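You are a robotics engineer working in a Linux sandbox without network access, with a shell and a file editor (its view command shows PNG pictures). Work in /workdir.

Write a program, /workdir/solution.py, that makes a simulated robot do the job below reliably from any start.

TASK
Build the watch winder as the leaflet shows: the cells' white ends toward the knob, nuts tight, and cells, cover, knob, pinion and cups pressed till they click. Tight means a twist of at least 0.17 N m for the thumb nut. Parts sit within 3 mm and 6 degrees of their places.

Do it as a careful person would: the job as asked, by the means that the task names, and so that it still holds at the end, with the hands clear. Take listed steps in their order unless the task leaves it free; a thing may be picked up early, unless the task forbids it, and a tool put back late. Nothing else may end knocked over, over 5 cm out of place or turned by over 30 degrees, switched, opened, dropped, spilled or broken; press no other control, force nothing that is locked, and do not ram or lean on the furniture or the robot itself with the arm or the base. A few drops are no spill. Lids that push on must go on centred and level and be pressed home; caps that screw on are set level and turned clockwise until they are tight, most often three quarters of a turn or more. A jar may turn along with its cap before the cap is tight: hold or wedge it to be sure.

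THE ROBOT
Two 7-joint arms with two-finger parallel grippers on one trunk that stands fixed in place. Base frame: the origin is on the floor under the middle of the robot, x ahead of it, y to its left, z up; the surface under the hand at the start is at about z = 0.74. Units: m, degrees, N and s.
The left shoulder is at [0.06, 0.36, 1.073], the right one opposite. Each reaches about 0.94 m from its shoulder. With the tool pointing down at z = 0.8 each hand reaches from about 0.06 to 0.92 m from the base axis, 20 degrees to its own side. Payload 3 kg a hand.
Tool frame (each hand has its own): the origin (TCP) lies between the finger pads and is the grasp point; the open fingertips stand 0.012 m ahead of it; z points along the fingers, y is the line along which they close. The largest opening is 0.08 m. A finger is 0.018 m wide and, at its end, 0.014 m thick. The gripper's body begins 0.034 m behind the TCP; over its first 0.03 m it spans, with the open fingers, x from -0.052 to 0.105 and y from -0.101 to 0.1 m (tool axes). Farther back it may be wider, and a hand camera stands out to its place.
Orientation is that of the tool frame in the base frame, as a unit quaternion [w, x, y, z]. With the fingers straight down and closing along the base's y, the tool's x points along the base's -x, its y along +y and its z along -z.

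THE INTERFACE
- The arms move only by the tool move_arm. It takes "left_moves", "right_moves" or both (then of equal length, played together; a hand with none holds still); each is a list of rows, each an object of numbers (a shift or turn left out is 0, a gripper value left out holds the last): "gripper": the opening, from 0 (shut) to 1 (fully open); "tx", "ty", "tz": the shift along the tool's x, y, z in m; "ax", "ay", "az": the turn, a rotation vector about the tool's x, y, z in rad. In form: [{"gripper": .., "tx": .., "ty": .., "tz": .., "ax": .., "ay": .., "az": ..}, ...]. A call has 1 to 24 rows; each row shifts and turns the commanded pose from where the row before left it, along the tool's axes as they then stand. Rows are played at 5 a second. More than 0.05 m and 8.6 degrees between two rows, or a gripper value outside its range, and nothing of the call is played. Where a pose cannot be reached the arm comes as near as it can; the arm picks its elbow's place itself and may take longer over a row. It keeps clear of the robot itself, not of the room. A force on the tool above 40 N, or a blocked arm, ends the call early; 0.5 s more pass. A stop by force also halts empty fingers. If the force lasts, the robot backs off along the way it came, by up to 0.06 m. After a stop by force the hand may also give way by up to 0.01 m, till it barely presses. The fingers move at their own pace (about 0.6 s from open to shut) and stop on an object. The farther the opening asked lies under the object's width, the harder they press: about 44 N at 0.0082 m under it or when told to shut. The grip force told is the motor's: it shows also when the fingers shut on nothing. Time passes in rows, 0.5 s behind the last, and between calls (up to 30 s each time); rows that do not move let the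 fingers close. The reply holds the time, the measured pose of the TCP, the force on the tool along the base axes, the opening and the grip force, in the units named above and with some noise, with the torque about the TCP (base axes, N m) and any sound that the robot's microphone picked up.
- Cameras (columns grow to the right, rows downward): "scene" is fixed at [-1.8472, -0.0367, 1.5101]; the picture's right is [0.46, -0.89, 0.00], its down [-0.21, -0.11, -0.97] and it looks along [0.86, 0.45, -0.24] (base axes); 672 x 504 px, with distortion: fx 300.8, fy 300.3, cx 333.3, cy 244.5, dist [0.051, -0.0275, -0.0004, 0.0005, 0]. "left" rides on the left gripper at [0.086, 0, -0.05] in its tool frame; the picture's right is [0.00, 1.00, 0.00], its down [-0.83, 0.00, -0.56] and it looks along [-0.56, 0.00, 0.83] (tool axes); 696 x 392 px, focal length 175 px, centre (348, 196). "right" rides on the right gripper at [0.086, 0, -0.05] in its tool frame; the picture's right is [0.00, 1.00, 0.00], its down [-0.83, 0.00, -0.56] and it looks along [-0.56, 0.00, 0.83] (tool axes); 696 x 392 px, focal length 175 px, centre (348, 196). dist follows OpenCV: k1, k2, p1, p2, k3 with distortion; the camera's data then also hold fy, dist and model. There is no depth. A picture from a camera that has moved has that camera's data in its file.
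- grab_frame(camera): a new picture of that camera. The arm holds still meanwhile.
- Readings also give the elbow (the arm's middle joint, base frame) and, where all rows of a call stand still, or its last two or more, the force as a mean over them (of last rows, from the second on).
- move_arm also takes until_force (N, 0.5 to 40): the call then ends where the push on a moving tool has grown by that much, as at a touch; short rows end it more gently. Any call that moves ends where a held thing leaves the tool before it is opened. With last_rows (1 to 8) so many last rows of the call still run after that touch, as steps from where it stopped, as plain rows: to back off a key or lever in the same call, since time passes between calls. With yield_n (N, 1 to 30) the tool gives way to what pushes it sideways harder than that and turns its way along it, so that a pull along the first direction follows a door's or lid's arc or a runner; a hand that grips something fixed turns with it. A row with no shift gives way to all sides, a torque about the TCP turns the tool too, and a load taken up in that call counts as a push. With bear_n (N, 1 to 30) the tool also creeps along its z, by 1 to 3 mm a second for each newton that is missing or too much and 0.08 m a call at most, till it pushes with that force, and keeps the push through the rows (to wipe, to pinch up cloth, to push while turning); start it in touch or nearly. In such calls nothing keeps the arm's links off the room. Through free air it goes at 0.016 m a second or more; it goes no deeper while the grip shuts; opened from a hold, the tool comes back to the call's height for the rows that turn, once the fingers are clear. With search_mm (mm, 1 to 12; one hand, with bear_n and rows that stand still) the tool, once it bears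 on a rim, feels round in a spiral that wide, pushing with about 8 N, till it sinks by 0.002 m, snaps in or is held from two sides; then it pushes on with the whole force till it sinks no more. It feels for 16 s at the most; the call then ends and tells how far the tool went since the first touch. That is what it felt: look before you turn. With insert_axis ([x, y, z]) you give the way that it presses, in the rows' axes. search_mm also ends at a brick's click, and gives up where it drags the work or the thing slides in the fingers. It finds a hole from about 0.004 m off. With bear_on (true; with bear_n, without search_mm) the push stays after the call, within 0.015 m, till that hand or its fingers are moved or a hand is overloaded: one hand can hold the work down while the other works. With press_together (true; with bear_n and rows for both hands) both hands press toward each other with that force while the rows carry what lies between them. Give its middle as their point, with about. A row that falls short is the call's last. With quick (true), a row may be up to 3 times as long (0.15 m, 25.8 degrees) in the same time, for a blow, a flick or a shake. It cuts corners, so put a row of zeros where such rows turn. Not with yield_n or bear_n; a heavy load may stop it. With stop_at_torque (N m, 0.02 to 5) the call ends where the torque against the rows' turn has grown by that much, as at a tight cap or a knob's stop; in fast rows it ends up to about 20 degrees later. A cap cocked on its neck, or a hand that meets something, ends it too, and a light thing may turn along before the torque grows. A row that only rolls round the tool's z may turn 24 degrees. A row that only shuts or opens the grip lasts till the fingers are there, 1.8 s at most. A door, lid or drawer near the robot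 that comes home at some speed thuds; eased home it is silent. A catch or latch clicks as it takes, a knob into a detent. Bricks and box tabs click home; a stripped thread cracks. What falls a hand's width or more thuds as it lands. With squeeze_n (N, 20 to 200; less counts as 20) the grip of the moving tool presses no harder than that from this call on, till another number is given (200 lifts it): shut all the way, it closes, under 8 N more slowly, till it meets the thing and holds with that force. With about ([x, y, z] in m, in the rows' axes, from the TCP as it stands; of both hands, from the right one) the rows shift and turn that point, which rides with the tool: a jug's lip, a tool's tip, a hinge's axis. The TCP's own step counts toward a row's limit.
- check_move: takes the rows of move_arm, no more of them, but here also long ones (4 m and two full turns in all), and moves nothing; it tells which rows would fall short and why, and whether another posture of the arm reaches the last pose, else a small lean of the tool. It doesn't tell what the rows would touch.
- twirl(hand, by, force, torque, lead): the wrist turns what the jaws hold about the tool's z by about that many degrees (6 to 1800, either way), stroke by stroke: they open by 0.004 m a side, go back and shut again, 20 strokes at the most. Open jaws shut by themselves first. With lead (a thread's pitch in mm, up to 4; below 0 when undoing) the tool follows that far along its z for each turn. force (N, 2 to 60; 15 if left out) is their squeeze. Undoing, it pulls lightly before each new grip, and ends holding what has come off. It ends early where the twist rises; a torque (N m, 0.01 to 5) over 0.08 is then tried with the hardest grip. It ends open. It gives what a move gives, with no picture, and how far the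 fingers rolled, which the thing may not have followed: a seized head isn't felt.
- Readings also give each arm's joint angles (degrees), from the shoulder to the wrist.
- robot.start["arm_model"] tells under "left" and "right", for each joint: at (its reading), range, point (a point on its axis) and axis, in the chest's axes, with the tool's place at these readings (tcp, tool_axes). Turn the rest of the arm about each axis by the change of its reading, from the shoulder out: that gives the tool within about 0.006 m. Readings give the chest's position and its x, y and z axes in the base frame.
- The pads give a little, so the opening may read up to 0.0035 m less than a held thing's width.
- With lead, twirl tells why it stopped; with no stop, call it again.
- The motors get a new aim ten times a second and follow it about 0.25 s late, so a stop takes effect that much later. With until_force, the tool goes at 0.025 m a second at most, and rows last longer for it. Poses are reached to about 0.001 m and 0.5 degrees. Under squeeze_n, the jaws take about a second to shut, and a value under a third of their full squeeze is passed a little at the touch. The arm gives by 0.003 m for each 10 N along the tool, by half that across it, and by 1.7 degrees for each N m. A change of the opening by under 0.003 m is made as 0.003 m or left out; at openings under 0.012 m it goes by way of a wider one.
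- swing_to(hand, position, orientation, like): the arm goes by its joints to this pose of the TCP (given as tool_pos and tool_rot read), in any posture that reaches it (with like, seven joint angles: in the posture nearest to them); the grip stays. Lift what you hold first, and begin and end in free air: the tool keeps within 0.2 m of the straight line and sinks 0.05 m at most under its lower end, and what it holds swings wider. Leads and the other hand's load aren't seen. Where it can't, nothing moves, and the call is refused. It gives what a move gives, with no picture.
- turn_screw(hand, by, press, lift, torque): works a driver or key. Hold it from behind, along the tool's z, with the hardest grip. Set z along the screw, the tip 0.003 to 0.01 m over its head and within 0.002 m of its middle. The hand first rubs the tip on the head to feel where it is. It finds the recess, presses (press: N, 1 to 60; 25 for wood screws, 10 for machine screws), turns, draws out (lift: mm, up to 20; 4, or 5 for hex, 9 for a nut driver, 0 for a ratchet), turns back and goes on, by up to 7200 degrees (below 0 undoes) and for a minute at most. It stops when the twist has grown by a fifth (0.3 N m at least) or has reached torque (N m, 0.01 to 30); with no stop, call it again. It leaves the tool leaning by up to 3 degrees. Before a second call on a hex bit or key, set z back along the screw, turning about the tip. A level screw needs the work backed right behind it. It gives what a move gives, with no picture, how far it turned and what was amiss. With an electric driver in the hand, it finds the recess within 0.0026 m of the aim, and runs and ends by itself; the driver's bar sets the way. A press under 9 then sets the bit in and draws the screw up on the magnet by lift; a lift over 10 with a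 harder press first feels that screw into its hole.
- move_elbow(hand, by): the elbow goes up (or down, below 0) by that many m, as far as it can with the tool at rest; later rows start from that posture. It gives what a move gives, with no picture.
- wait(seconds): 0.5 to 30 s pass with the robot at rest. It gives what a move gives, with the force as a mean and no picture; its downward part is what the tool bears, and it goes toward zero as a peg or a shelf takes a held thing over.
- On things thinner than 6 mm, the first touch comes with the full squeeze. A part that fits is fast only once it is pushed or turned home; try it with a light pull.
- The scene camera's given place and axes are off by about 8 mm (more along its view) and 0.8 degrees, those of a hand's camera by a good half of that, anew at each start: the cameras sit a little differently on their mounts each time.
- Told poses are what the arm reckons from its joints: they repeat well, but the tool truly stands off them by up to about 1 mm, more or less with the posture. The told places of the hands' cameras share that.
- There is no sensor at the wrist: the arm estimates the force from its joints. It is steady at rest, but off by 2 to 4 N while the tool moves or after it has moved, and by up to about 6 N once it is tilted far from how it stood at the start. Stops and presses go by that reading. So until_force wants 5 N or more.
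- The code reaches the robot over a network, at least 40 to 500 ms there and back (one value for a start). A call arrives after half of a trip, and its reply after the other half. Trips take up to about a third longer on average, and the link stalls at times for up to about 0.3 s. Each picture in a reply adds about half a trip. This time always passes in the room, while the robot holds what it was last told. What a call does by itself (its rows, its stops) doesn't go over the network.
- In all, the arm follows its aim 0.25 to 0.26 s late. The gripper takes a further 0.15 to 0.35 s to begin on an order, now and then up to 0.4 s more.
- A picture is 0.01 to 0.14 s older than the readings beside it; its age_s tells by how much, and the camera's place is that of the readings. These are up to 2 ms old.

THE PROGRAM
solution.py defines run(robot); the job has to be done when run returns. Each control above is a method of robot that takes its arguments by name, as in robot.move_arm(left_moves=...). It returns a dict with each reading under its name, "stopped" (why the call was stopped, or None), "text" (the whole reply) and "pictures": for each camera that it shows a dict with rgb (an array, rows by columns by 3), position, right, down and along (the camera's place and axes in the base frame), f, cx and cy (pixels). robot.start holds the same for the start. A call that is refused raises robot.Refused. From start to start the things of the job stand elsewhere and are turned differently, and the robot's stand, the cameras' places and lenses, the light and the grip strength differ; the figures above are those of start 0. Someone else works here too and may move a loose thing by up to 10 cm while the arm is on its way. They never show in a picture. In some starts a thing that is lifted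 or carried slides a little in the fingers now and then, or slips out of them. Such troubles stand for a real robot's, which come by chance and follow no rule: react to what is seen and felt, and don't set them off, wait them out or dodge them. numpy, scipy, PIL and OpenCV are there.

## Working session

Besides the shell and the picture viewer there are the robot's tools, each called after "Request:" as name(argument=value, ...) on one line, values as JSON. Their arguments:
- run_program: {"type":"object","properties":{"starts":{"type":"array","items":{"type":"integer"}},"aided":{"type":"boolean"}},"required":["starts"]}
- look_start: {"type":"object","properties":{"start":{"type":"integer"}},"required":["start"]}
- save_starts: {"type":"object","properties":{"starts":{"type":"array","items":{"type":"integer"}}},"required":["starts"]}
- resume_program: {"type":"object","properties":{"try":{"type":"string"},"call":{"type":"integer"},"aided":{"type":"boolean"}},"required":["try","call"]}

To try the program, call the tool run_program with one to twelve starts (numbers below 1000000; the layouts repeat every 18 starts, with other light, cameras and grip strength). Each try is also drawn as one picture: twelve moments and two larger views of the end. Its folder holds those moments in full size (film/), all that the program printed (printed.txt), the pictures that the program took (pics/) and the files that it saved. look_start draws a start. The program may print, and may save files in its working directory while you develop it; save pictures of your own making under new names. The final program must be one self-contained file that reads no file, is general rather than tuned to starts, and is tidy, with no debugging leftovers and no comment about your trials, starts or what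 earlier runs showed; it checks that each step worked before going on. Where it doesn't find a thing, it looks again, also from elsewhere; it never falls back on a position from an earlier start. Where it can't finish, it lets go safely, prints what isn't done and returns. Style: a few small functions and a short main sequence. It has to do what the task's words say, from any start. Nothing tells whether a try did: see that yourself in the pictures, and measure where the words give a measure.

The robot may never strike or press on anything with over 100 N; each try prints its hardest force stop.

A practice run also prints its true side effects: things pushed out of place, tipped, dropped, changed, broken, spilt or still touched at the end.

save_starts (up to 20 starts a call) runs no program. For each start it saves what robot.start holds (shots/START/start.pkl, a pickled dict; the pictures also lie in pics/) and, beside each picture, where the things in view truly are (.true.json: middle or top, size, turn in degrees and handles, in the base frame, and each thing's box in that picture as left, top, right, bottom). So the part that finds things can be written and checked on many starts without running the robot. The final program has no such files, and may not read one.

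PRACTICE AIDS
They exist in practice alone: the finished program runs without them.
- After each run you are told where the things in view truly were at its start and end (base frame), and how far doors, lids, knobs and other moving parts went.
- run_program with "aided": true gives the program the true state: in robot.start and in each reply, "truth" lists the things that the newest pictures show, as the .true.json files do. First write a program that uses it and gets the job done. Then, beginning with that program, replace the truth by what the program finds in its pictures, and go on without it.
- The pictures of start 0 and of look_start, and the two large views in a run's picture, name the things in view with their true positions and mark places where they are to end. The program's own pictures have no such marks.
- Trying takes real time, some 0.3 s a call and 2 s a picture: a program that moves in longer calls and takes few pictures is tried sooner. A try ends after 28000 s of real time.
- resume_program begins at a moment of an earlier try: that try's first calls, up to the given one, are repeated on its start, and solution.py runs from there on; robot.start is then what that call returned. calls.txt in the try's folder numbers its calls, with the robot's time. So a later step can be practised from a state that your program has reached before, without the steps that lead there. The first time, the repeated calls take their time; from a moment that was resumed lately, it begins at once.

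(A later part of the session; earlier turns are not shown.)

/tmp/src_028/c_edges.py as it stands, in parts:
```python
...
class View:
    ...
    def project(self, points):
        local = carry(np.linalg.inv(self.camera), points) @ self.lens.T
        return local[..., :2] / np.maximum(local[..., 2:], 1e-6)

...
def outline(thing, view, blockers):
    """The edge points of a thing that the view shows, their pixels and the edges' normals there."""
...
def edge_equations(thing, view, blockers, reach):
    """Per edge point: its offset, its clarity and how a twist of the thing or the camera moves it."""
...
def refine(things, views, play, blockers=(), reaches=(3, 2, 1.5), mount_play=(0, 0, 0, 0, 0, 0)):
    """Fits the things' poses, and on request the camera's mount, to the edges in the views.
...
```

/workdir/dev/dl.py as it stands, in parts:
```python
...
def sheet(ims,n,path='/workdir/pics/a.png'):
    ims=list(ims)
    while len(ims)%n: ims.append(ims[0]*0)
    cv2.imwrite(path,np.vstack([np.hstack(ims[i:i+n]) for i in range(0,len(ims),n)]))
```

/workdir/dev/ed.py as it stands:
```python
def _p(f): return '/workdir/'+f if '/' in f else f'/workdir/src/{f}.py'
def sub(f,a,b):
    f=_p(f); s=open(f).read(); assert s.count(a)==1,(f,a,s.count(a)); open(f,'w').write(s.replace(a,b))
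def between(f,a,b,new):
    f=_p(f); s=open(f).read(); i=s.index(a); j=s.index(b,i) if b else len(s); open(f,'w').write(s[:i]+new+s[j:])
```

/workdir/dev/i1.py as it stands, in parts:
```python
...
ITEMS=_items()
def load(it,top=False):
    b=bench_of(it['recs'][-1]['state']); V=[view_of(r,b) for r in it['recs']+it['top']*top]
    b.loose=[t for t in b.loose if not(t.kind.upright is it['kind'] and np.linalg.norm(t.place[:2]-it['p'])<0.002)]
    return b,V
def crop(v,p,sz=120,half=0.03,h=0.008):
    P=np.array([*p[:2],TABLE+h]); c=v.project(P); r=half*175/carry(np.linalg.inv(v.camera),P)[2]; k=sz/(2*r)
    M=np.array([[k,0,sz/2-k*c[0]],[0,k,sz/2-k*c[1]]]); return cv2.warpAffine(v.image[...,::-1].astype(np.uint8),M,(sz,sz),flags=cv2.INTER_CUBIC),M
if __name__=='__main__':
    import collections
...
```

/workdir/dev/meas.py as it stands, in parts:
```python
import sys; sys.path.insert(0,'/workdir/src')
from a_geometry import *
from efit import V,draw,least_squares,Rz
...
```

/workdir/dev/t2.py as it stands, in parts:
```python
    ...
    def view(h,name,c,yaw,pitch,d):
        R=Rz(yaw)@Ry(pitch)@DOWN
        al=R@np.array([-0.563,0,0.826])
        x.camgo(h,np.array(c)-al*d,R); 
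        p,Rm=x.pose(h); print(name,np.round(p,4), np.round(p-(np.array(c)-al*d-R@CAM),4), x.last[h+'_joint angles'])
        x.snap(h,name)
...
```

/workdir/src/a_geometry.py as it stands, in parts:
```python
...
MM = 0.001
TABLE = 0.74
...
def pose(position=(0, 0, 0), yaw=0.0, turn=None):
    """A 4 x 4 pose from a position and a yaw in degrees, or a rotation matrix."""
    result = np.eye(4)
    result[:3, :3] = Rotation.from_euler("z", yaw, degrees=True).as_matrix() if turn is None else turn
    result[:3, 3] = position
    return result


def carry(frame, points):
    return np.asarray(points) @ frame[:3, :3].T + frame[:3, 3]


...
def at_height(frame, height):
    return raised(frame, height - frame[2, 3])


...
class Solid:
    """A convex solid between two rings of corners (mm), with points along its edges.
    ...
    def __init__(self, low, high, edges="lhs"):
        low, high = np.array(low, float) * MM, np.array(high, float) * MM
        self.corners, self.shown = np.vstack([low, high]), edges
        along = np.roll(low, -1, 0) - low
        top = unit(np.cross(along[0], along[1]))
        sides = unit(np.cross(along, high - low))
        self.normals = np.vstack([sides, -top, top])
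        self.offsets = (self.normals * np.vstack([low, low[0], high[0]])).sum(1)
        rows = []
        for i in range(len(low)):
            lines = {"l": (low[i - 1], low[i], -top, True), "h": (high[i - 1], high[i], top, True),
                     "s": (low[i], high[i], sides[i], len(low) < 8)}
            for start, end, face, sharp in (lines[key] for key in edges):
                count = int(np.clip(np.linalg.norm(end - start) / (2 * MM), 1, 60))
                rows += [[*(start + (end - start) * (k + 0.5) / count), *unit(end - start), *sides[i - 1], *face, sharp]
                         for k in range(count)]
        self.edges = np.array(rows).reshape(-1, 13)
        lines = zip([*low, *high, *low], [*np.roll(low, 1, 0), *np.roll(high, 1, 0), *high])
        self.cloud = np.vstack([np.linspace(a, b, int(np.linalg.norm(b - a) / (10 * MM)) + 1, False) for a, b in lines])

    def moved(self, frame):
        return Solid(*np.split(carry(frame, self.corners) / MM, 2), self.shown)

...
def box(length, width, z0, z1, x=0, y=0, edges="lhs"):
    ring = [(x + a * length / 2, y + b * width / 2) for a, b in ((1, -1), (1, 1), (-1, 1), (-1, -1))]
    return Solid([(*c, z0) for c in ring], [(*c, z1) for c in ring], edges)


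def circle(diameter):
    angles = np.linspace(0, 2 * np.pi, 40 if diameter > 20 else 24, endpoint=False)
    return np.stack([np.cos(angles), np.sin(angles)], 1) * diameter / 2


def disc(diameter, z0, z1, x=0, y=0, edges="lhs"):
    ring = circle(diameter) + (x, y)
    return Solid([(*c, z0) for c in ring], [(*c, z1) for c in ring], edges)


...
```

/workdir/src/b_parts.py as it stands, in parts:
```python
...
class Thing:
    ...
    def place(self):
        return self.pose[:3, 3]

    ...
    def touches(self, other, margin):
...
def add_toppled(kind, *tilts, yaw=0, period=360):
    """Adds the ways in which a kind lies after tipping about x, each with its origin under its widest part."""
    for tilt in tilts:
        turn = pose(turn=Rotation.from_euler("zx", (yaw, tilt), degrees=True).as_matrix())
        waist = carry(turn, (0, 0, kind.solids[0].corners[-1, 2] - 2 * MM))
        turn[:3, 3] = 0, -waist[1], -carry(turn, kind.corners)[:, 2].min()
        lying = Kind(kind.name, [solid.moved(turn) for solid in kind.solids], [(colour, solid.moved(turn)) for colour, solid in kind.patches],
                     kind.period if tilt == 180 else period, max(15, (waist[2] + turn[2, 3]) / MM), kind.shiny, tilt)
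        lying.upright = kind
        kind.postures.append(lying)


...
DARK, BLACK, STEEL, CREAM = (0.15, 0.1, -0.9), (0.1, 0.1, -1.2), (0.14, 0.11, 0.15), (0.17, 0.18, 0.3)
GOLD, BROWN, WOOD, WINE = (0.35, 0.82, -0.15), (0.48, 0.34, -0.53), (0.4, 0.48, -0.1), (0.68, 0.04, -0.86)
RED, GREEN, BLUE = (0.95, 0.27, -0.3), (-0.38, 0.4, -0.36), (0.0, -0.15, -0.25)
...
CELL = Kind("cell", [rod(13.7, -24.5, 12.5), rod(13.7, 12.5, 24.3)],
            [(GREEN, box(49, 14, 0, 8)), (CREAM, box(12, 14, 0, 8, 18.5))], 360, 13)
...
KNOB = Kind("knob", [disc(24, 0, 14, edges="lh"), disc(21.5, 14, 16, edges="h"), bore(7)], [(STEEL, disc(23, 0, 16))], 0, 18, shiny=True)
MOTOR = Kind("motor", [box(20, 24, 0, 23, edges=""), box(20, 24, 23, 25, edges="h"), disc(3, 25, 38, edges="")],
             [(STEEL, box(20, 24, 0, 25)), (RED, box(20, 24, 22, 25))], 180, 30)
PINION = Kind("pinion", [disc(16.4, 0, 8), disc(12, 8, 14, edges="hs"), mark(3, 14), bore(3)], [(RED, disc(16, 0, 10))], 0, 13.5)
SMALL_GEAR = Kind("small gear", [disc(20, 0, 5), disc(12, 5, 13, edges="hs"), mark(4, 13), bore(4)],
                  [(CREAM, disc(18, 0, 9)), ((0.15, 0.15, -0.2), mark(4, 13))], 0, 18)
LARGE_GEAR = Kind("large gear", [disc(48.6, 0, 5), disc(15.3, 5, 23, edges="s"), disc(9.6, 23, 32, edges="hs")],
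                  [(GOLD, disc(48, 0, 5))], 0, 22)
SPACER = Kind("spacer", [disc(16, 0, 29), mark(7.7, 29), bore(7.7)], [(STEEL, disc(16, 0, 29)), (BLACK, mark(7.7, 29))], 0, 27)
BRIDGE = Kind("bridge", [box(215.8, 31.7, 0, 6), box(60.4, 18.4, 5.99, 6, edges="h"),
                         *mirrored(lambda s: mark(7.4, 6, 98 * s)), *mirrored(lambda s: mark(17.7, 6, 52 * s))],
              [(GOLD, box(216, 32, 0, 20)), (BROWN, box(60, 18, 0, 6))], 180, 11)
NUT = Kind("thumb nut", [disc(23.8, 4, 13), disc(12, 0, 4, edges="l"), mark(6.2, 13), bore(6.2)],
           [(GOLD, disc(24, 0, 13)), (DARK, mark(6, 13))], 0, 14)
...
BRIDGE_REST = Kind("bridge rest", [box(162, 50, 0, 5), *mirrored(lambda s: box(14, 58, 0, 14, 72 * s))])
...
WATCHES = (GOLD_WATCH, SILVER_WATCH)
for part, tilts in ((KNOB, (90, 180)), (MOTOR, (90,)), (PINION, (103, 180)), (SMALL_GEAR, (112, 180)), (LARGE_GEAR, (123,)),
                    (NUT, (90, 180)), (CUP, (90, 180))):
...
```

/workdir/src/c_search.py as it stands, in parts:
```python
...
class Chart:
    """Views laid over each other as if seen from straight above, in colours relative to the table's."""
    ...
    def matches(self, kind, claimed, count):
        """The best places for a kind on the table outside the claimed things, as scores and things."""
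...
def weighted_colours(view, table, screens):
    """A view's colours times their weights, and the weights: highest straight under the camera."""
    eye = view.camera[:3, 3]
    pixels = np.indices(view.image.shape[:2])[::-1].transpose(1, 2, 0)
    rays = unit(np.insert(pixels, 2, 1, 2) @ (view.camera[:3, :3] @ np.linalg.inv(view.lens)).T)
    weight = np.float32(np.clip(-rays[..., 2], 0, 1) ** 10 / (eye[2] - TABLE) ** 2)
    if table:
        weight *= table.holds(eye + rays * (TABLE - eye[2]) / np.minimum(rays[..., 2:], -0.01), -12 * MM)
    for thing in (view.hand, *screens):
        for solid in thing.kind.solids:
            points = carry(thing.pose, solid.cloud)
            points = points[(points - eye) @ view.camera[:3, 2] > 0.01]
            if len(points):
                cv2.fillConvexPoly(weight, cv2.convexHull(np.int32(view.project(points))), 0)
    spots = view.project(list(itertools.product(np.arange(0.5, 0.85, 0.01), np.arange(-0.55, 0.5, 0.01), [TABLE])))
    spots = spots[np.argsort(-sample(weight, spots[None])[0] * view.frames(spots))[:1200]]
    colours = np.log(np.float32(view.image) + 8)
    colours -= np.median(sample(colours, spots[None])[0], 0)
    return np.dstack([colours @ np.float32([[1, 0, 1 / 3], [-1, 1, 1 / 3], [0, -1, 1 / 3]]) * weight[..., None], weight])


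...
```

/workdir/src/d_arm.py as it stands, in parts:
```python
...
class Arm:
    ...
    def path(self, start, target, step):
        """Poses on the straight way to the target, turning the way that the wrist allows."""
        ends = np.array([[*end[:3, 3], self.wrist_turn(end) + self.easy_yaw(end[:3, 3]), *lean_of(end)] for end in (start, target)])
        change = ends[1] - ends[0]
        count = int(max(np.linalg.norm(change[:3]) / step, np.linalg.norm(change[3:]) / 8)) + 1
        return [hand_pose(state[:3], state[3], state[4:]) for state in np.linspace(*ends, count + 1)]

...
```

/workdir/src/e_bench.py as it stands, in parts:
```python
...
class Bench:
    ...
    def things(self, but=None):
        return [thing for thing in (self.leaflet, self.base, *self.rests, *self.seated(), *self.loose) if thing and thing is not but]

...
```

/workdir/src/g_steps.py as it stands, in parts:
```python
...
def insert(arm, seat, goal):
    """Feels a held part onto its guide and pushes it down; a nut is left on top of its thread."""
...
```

View /workdir/pics/a.png

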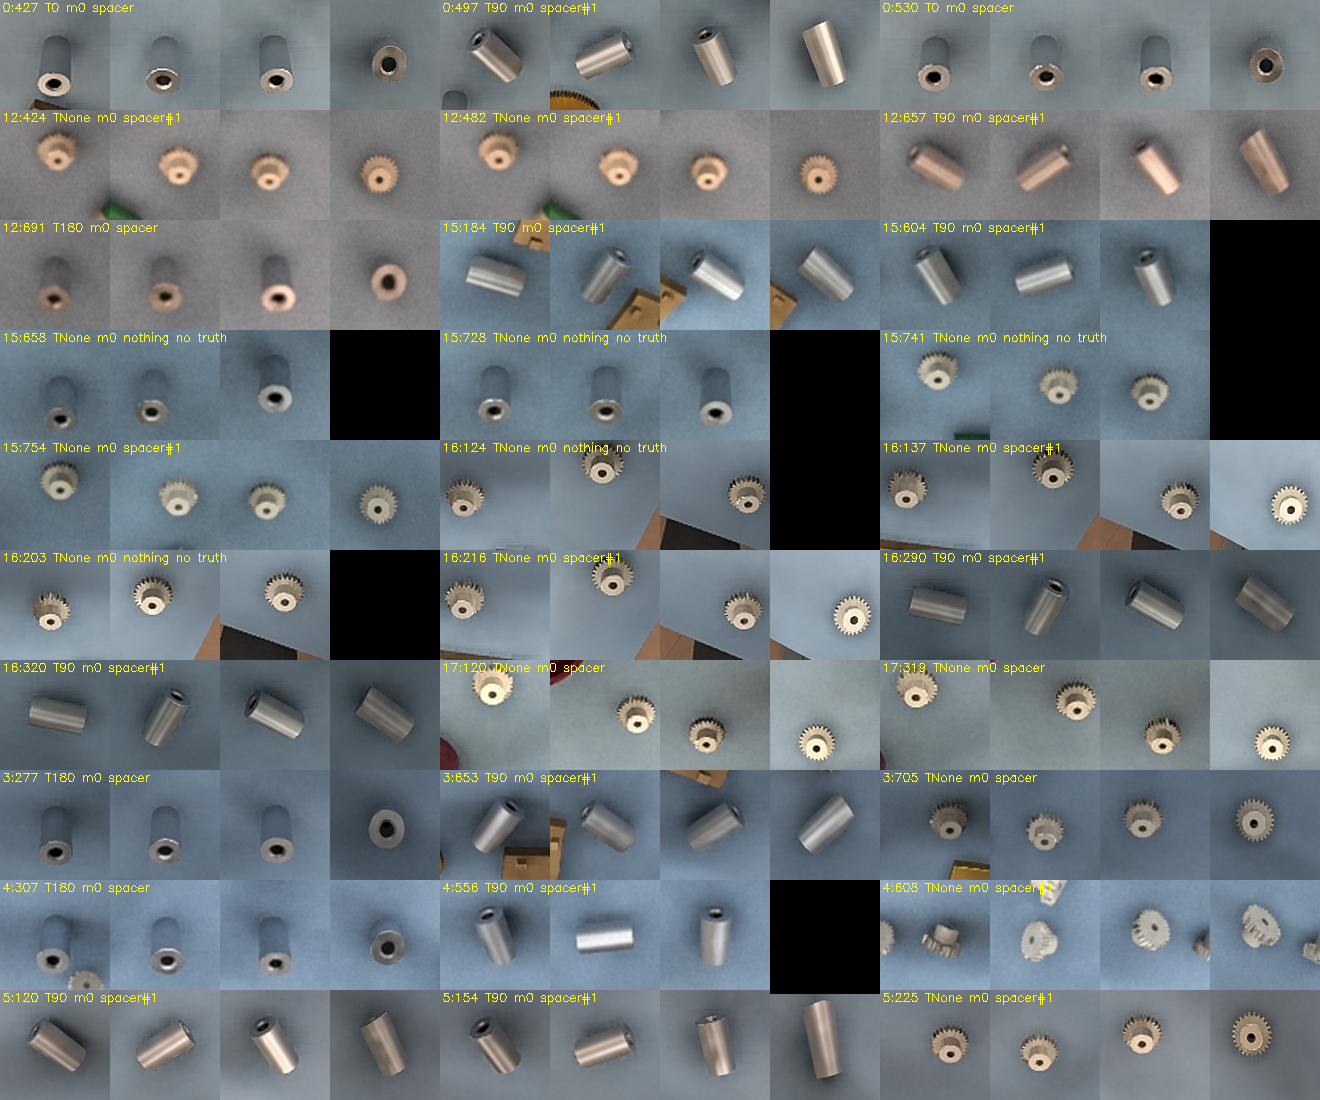

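```bash
cd /workdir/dev; python3 i1.py knob 0 27; cp ../pics/a.png ../pics/b.png; python3 i1.py motor 0 21
```

```text
Counter({('knob', None, False): 17, ('spacer', None, False): 17, ('spacer', 90, np.False_): 15, ('motor', 90, np.False_): 12, ('thumb nut', 0, np.False_): 12, ('motor', 0, np.False_): 8, ('bridge', 0, np.False_): 7, ('small gear', 0, np.False_): 7, ('pinion', 0, np.False_): 7, ('spacer', 0, np.False_): 7, ('pinion', 100, np.False_): 6, ('large gear', 0, np.False_): 5, ('small gear', 110, np.False_): 5, ('knob', 0, np.False_): 4, ('cell', 0, np.False_): 4, ('thumb nut', 180, np.False_): 3, ('pinion', None, False): 3, ('spacer', 180, np.False_): 3, ('pinion', 180, np.False_): 3, ('small gear', None, False): 3, ('knob', 180, np.False_): 3, ('pinion', 90, np.False_): 2, ('cup', 0, np.False_): 2, ('cell', 60, np.False_): 2, ('thumb nut', None, False): 2, ('large gear', 120, np.False_): 1, ('bridge', None, False): 1, ('knob', 90, np.False_): 1, ('cell', 100, np.False_): 1, ('motor', None, False): 1, ('bridge', 10, np.False_): 1, ('cup', None, False): 1, ('small gear', 180, np.False_): 1, ('thumb nut', 90, np.False_): 1, ('cell', 20, np.False_): 1, ('cup', 0, np.True_): 1})
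Counter({('knob', None, False): 17, ('spacer', None, False): 17, ('spacer', 90, np.False_): 15, ('motor', 90, np.False_): 12, ('thumb nut', 0, np.False_): 12, ('motor', 0, np.False_): 8, ('bridge', 0, np.False_): 7, ('small gear', 0, np.False_): 7, ('pinion', 0, np.False_): 7, ('spacer', 0, np.False_): 7, ('pinion', 100, np.False_): 6, ('large gear', 0, np.False_): 5, ('small gear', 110, np.False_): 5, ('knob', 0, np.False_): 4, ('cell', 0, np.False_): 4, ('thumb nut', 180, np.False_): 3, ('pinion', None, False): 3, ('spacer', 180, np.False_): 3, ('pinion', 180, np.False_): 3, ('small gear', None, False): 3, ('knob', 180, np.False_): 3, ('pinion', 90, np.False_): 2, ('cup', 0, np.False_): 2, ('cell', 60, np.False_): 2, ('thumb nut', None, False): 2, ('large gear', 120, np.False_): 1, ('bridge', None, False): 1, ('knob', 90, np.False_): 1, ('cell', 100, np.False_): 1, ('motor', None, False): 1, ('bridge', 10, np.False_): 1, ('cup', None, False): 1, ('small gear', 180, np.False_): 1, ('thumb nut', 90, np.False_): 1, ('cell', 20, np.False_): 1, ('cup', 0, np.True_): 1})
```

View /workdir/pics/b.png

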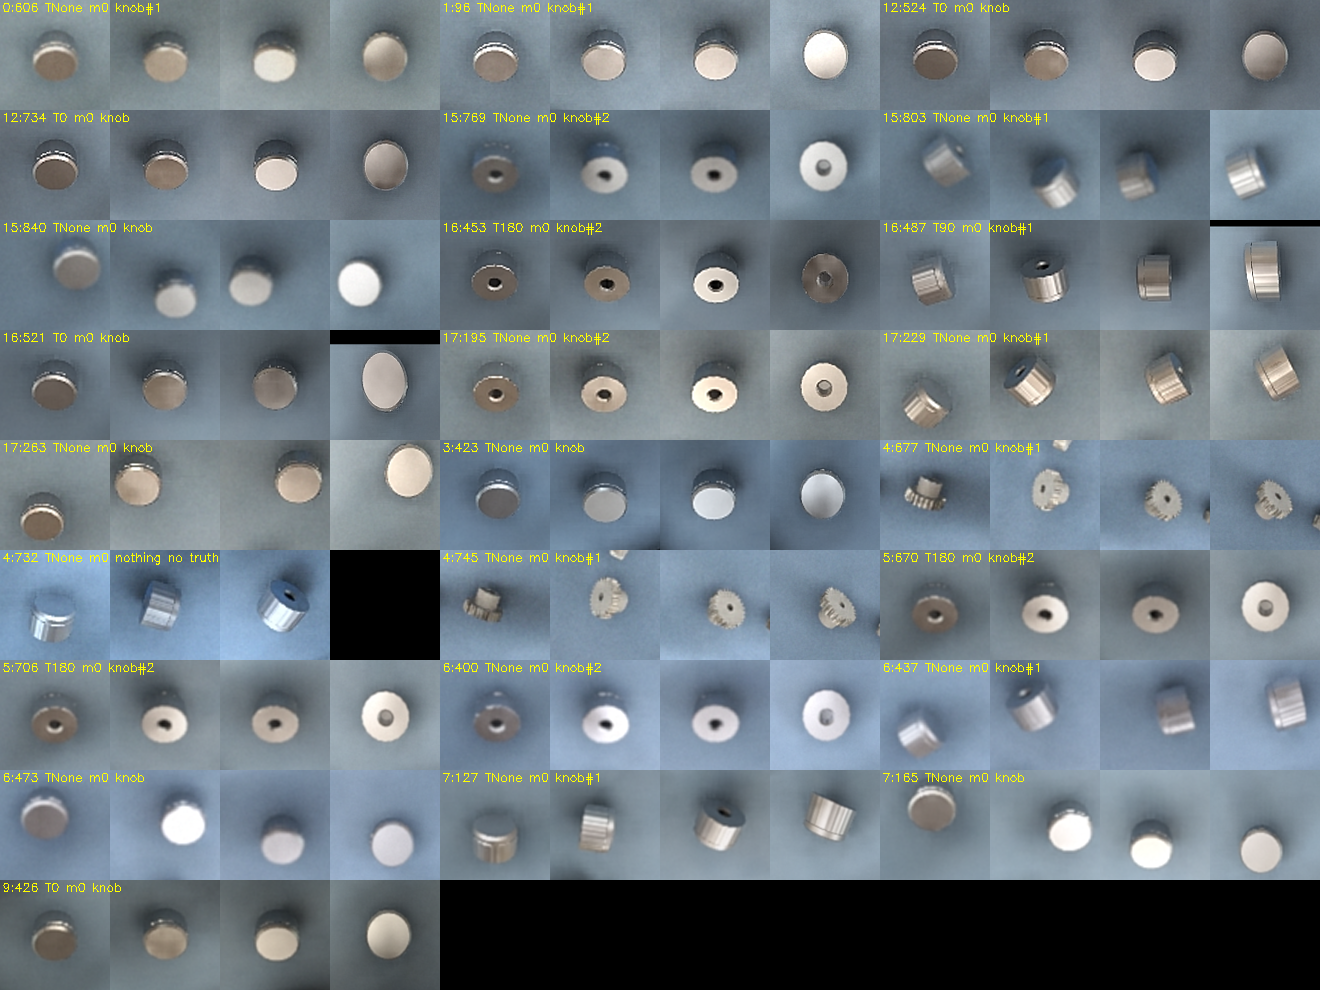

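View /workdir/pics/a.png

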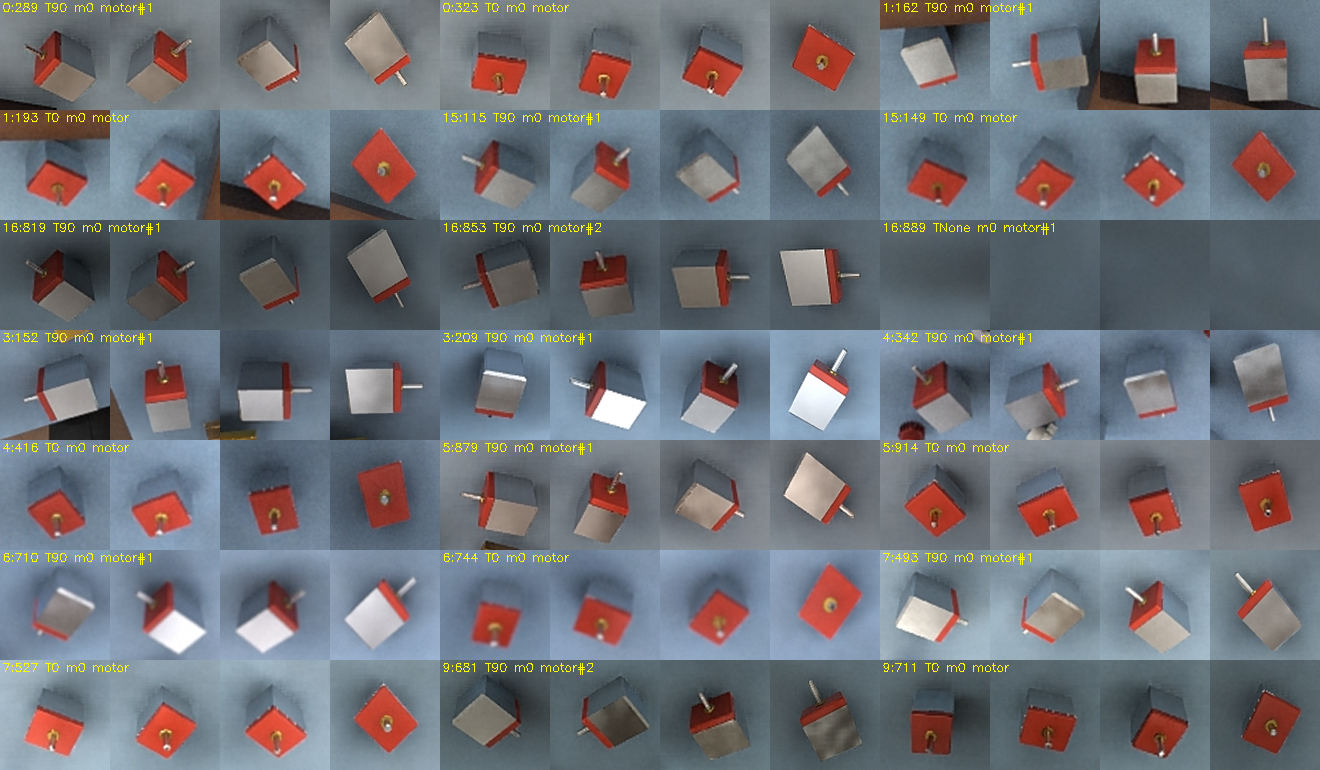

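```bash
cd /workdir && python3 - <<'E'
import sys; sys.path.insert(0,'dev')
from ed import *
sub('b_parts','''        waist = carry(turn, (0, 0, kind.solids[0].corners[-1, 2] - 2 * MM))''','''        waist = carry(turn, (0, 0, min(kind.solids[0].corners[-1, 2] - 2 * MM, 14.5 * MM)))''')
sub('b_parts','''(PINION, (103, 180))''','''(PINION, (103, 180, 90))''')
sub('b_parts','''[box(20, 24, 0, 23, edges=""), box(20, 24, 23, 25, edges="h"), disc(3, 25, 38, edges="")]''','''[box(20, 24, 0, 21.5, edges=""), box(20, 24, 21.5, 25, edges="h"), disc(3, 25, 38, edges="")]''')
sub('b_parts','(RED, box(20, 24, 22, 25))','(RED, box(20, 24, 21.5, 25))')
sub('b_parts','''(BROWN, box(60, 18, 0, 6))], 180, 11)''','''(BROWN, box(60, 18, 0, 6))], 180, 13)''')
sub('a_geometry','''        self.corners, self.shown = np.vstack([low, high]), edges
''','''        self.corners = np.vstack([low, high])
''')
sub('a_geometry','return Solid(*np.split(carry(frame, self.corners) / MM, 2), self.shown)','return Solid(*np.split(carry(frame, self.corners) / MM, 2), edges)')
sub('a_geometry','def moved(self, frame):','def moved(self, frame, edges="lhs"):')
sub('c_search','''                cv2.fillConvexPoly(weight, cv2.convexHull(np.int32(view.project(points))), 0)''','''                hull = cv2.convexHull(np.int32(view.project(points).round()))
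                cv2.polylines(cv2.fillConvexPoly(weight, hull, 0), [hull], True, 0, 4)''')
E
cd dev; cat > i2.py <<'E'
from i1 import *
LAB={'0:606':0,'1:96':0,'15:769':180,'15:803':90,'15:840':0,'17:195':180,'17:229':90,'17:263':0,'3:423':0,'4:732':90,'6:400':180,'6:437':90,'6:473':0,'7:127':90,'7:165':0,'15:658':0,'15:728':0}
def label(it):
    t=it['truth']['tilt'] if it['truth'] else LAB.get(it['key'])
    if t is not None and it['kind'] is SPACER: t=min(t,180-t)
    return t
if __name__=='__main__':
    ims=[]
    for it in ITEMS:
        if label(it) is None and it['kind'] not in(SPACER,KNOB) or it['kind'] is SPACER and label(it) is None and ITEMS.index(it)>100 or it['kind'] in (PINION,SMALL_GEAR,NUT) and label(it):
            b,V=load(it,True); p=np.array(it['truth']['centre']) if it['truth'] else it['p']
            row=[crop(v,p,80,0.022 if it['truth'] else 0.04)[0] for v in V]; row+=[row[0]*0]*(4-len(row)); im=np.hstack(row)
            cv2.putText(im,f"{it['key']} {it['kind'].name} T{label(it)} {it['own']}",(2,11),0,0.4,(0,255,255)); ims.append(im)
    sheet(ims,4)
E
python3 i2.py
```

```text
(no output)
```

View /workdir/pics/a.png

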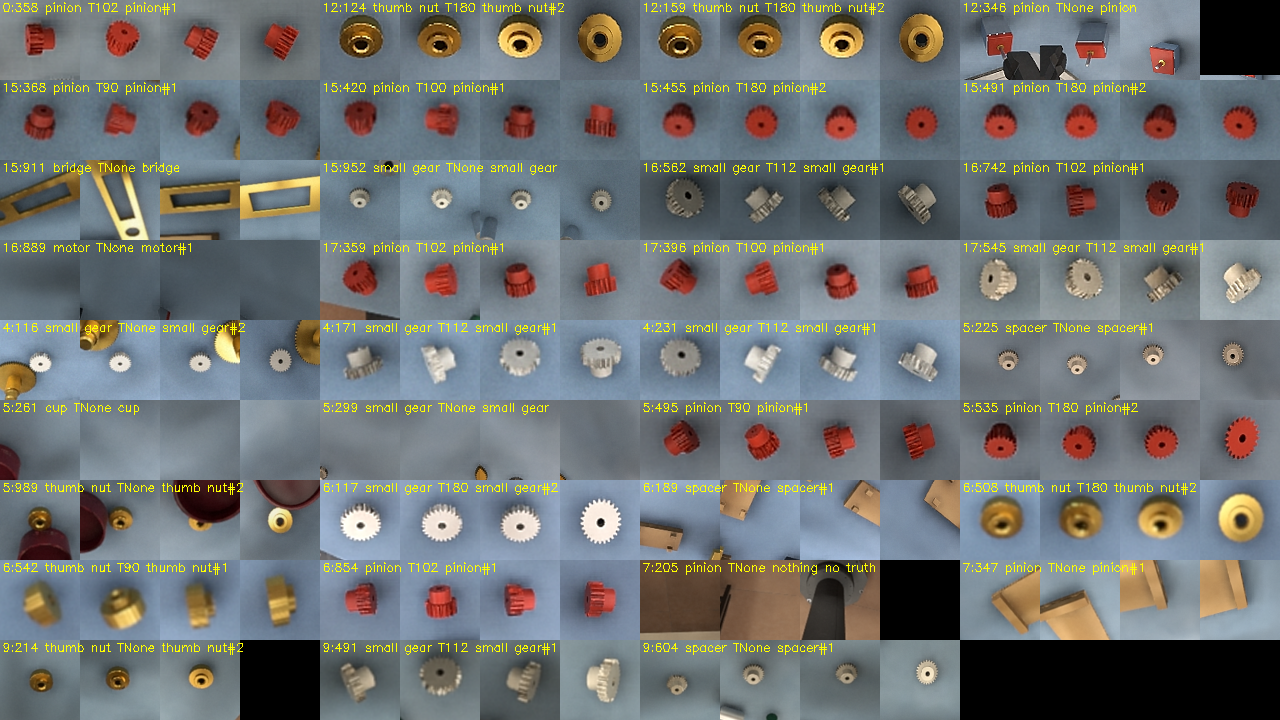

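```bash
cd /workdir/dev; sed -i "s/'15:658':0,/'15:658':0,'4:116':180,'5:989':180,'9:214':180,'15:952':0,'15:911':0,/" i2.py; cat > i3.py <<'E'
from i2 import *
def resemblance2(ch,thing,views,top=True):
    kind,overlap,energy=thing.kind,0.0,1e-9
    for view in views:
        paint=np.zeros_like(ch.layers[view])
        for colour,solid in [*((kind.patches[0][0],s) for s in kind.solids),*kind.patches[1:]]:
            c=solid.corners
            if top and colour==STEEL: c=c[c[:,2]>0.8*c[:,2].max()]
            if colour in(BLACK,DARK) or len(c)<3: continue
            cv2.fillConvexPoly(paint,cv2.convexHull(np.int32(view.project(carry(thing.pose,c)).round())),(*colour,1))
        near=cv2.dilate(paint[...,3],np.ones((9,9)))*ch.layers[view][...,3]>0
        layer,weight=np.hsplit(ch.layers[view][near],[3])
        seen,painted=layer/weight*kind.stress,paint[near][:,:3]*kind.stress
        overlap+=(2*seen*painted).sum(); energy+=((seen**2+painted**2)).sum()
    return max(overlap/energy,0)
def feats(t,V,claimed):
    E=np.vstack([edge_equations(t,v,claimed,1.5) for v in V]); return E[:,:2]
def trials_of(it,top=False):
    b,V=load(it,top); kind=it['kind']; p=it['p']
    claimed=[t for t in b.things() if not(t.kind is BRIDGE_REST and kind is BRIDGE)]
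    ch=Chart(V,b.table,claimed,p-0.07,p+0.07); out=[]
    for posture in kind.postures:
        middle=pose(posture.middle*(1,1,0))
        for sc,spot in list(ch.matches(posture,claimed,1)):
            for height in {TABLE,spot.place[2]}:
                for yaw in range(0,posture.period if posture.tilt%180 else 1,20):
                    t=Thing(posture,at_height(spot.pose,height)@middle@pose(yaw=yaw)@np.linalg.inv(middle))
                    a=refine([t],V,(4,4,0,0,0,0 if posture.round else 10),claimed,(8,5,3,2,1.5))
                    out.append(dict(k=kind.postures.index(posture),pose=t.pose,a=a,sc=sc,E=feats(t,V,claimed),r=resemblance2(ch,t,V),r0=resemblance2(ch,t,V,False),touch=any(t.touches(o,-0.002) for o in claimed)))
    return out
if __name__=='__main__':
    from multiprocessing import Pool
    def f(i): return trials_of(ITEMS[i],len(sys.argv)>1)
    t0=time.time()
    with Pool(2) as P: res=P.map(f,range(len(ITEMS)))
    pickle.dump(res,open('/tmp/trials%d.pkl'%(len(sys.argv)>1),'wb')); print(time.time()-t0)
E
OMP_NUM_THREADS=1 OPENBLAS_NUM_THREADS=1 python3 i3.py; OMP_NUM_THREADS=1 OPENBLAS_NUM_THREADS=1 python3 i3.py top
```

```text
146.93672513961792
220.27094793319702
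```

```bash
cd /workdir/dev; cat > i4.py <<'E'
from i2 import *
def ev(t,base=0.4,tol=0.8): E=t['E']; return (E[:,1]*(abs(E[:,0])<tol)-base).sum()
def evg(t,base=0.3,s=0.6): E=t['E']; return (E[:,1]*np.exp(-0.5*(E[:,0]/s)**2)-base).sum()
F={'a*r0^2':lambda t:t['a']*t['r0']**2,'a*r^2':lambda t:t['a']*t['r']**2,'a*r':lambda t:t['a']*t['r'],'a':lambda t:t['a'],'ev.4':ev,'ev.3':lambda t:ev(t,0.3),'ev.4*r':lambda t:ev(t)*t['r'],
 'ev.3*r':lambda t:ev(t,.3)*t['r'],'ev.2*r':lambda t:ev(t,.2)*t['r'],'evg*r':lambda t:evg(t)*t['r'],'evg.2*r':lambda t:evg(t,.2)*t['r'],'evg':evg,'a^2*r':lambda t:t['a']**2*t['r']}
def ok(it,t):
    k=it['kind'].postures[t['k']]; l=label(it)
    if it['kind'] is not CELL and abs(k.tilt-l)>14: return False
    if it['truth']:
        c=carry(t['pose'],k.middle)
        if np.linalg.norm(c[:2]-it['truth']['centre'][:2])>0.006+0.006*(it['kind'] is LARGE_GEAR): return False
        if it['kind'] is BRIDGE and abs(t['pose'][2,3]-it['truth']['foot_top_z'][0])>0.004: return False
    return True
if __name__=='__main__':
  for top in (0,1):
    res=pickle.load(open(f'/tmp/trials{top}.pkl','rb')); print('top',top)
    I=[(it,r) for it,r in zip(ITEMS,res) if label(it) is not None]
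    print(len(I),'no right trial:',[it['key']+it['kind'].name for it,r in I if not any(ok(it,t) for t in r)])
    I=[(it,r) for it,r in I if any(ok(it,t) for t in r)]
    for n,f in F.items():
        bad=[f"{it['key']}{it['kind'].name[:7]}{label(it)}>{it['kind'].postures[b['k']].tilt}" for it,r in I for b in [max(r,key=f)] if not ok(it,b)]
        print(' ',n,len(bad),' '.join(bad)[:330])
E
python3 i4.py
```

```text
top 0
147 no right trial: ['0:685thumb nut', '1:228large gear', '15:184spacer', '15:568thumb nut', '17:474thumb nut', '17:619bridge', '3:653spacer', '4:520thumb nut', '5:154spacer', '5:403spacer', '7:612thumb nut', '9:385cup']
  a*r0^2 8 1:162motor90>90 15:658spacer0>90 15:728spacer0>90 3:152motor90>90 3:277spacer0>90 4:307spacer0>90 5:879motor90>90 9:642spacer0>90
  a*r^2 3 1:162motor90>90 3:152motor90>90 5:879motor90>90
  a*r 3 3:152motor90>90 5:879motor90>90 6:854pinion102>180
  a 1 6:854pinion102>180
  ev.4 0 
  ev.3 0 
  ev.4*r 0 
  ev.3*r 0 
  ev.2*r 1 3:152motor90>90
  evg*r 0 
  evg.2*r 0 
  evg 0 
  a^2*r 2 3:152motor90>90 6:854pinion102>180
top 1
147 no right trial: ['0:685thumb nut', '1:228large gear', '15:568thumb nut', '17:474thumb nut', '17:619bridge', '4:520thumb nut', '5:403spacer', '7:238bridge', '7:272bridge', '7:612thumb nut', '9:385cup']
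  a*r0^2 6 0:289motor90>90 1:162motor90>90 15:658spacer0>90 15:728spacer0>90 3:152motor90>90 4:307spacer0>90
  a*r^2 3 0:289motor90>90 1:162motor90>90 3:152motor90>90
  a*r 2 0:289motor90>0 3:152motor90>90
  a 4 0:289motor90>0 15:115motor90>0 6:710motor90>0 7:493motor90>0
  ev.4 1 0:289motor90>0
  ev.3 1 0:289motor90>0
  ev.4*r 1 0:289motor90>0
  ev.3*r 2 0:289motor90>0 3:152motor90>90
  ev.2*r 2 0:289motor90>90 3:152motor90>90
  evg*r 2 0:289motor90>0 3:152motor90>90
  evg.2*r 2 0:289motor90>90 3:152motor90>90
  evg 1 0:289motor90>0
  a^2*r 4 0:289motor90>0 3:152motor90>90 6:710motor90>0 7:493motor90>0
```

```bash
cd /workdir/dev; cat > i5.py <<'E'
from i4 import *
res=pickle.load(open('/tmp/trials0.pkl','rb')); ims=[]
for it,r in zip(ITEMS,res):
    if label(it) is not None and not any(ok(it,t) for t in r):
        b,V=load(it); best=max(r,key=ev); same=[t for t in r if abs(it['kind'].postures[t['k']].tilt-label(it))<14]; s=max(same,key=ev) if same else best
        c=np.array(it['truth']['centre']); k=it['kind'].postures[s['k']]
        print(it['key'],it['kind'].name,label(it),len(V),'guess off',((it['p']-c[:2])*1000).round(),'best',best['k'],round(ev(best)),'same',round(ev(s)),round(s['sc'],2),((carry(s['pose'],k.middle)-c)*1000).round(),[(o.kind.name,round(np.linalg.norm(o.place[:2]-c[:2])*1000)) for o in b.things() if np.linalg.norm(o.place[:2]-c[:2])<0.06])
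        row=[]
        for v in V:
            im,M=crop(v,c,140,0.035)
            for q in outline(Thing(k,s['pose']),v,[])[1]@M[:,:2].T+M[:,2]: cv2.circle(im,(int(q[0]*16),int(q[1]*16)),8,(0,255,0),-1,cv2.LINE_AA,4)
            row.append(im)
        row+=[row[0]*0]*(3-len(row)); im=np.hstack(row); cv2.putText(im,it['key'],(2,11),0,0.4,(0,255,255)); ims.append(im)
sheet(ims,3)
E
python3 i5.py
```

```text
0:685 thumb nut 0 3 guess off [ 1. -1.] best 1 -33 same -69 0.08 [-66.  46.  -1.] [('thumb nut', 1)]
1:228 large gear 123 3 guess off [-8.  3.] best 1 -43 same -43 0.82 [15. 11.  9.] []
15:184 spacer 90 3 guess off [ -0. -11.] best 0 -67 same -74 0.17 [59. 24.  0.] []
15:568 thumb nut 0 3 guess off [-2.  3.] best 0 -86 same -86 0.06 [20. 13. -1.] [('thumb nut', 1)]
17:474 thumb nut 0 3 guess off [2. 2.] best 0 -108 same -108 0.02 [-68.  35.  -1.] [('thumb nut', 1)]
17:619 bridge 7 3 guess off [-2.  5.] best 0 -79 same -79 0.7 [-5.  3.  2.] []
3:653 spacer 90 3 guess off [2. 2.] best 0 -85 same -102 0.15 [67. 67.  0.] []
4:520 thumb nut 0 3 guess off [2. 2.] best 1 -31 same -62 0.02 [46. 32. -1.] [('thumb nut', 1)]
5:154 spacer 90 3 guess off [24. 25.] best 0 -53 same -88 0.28 [89. 69.  0.] []
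5:403 spacer 90 3 guess off [-11.  -6.] best 1 -17 same -17 0.21 [-82. -33.   0.] []
7:612 thumb nut 0 3 guess off [5. 5.] best 1 -75 same -76 0.0 [-63. -62.  -1.] [('thumb nut', 1)]
9:385 cup 0 3 guess off [28. 51.] best 0 161 same 161 0.85 [29. 51.  0.] [('cup', 1)]
```

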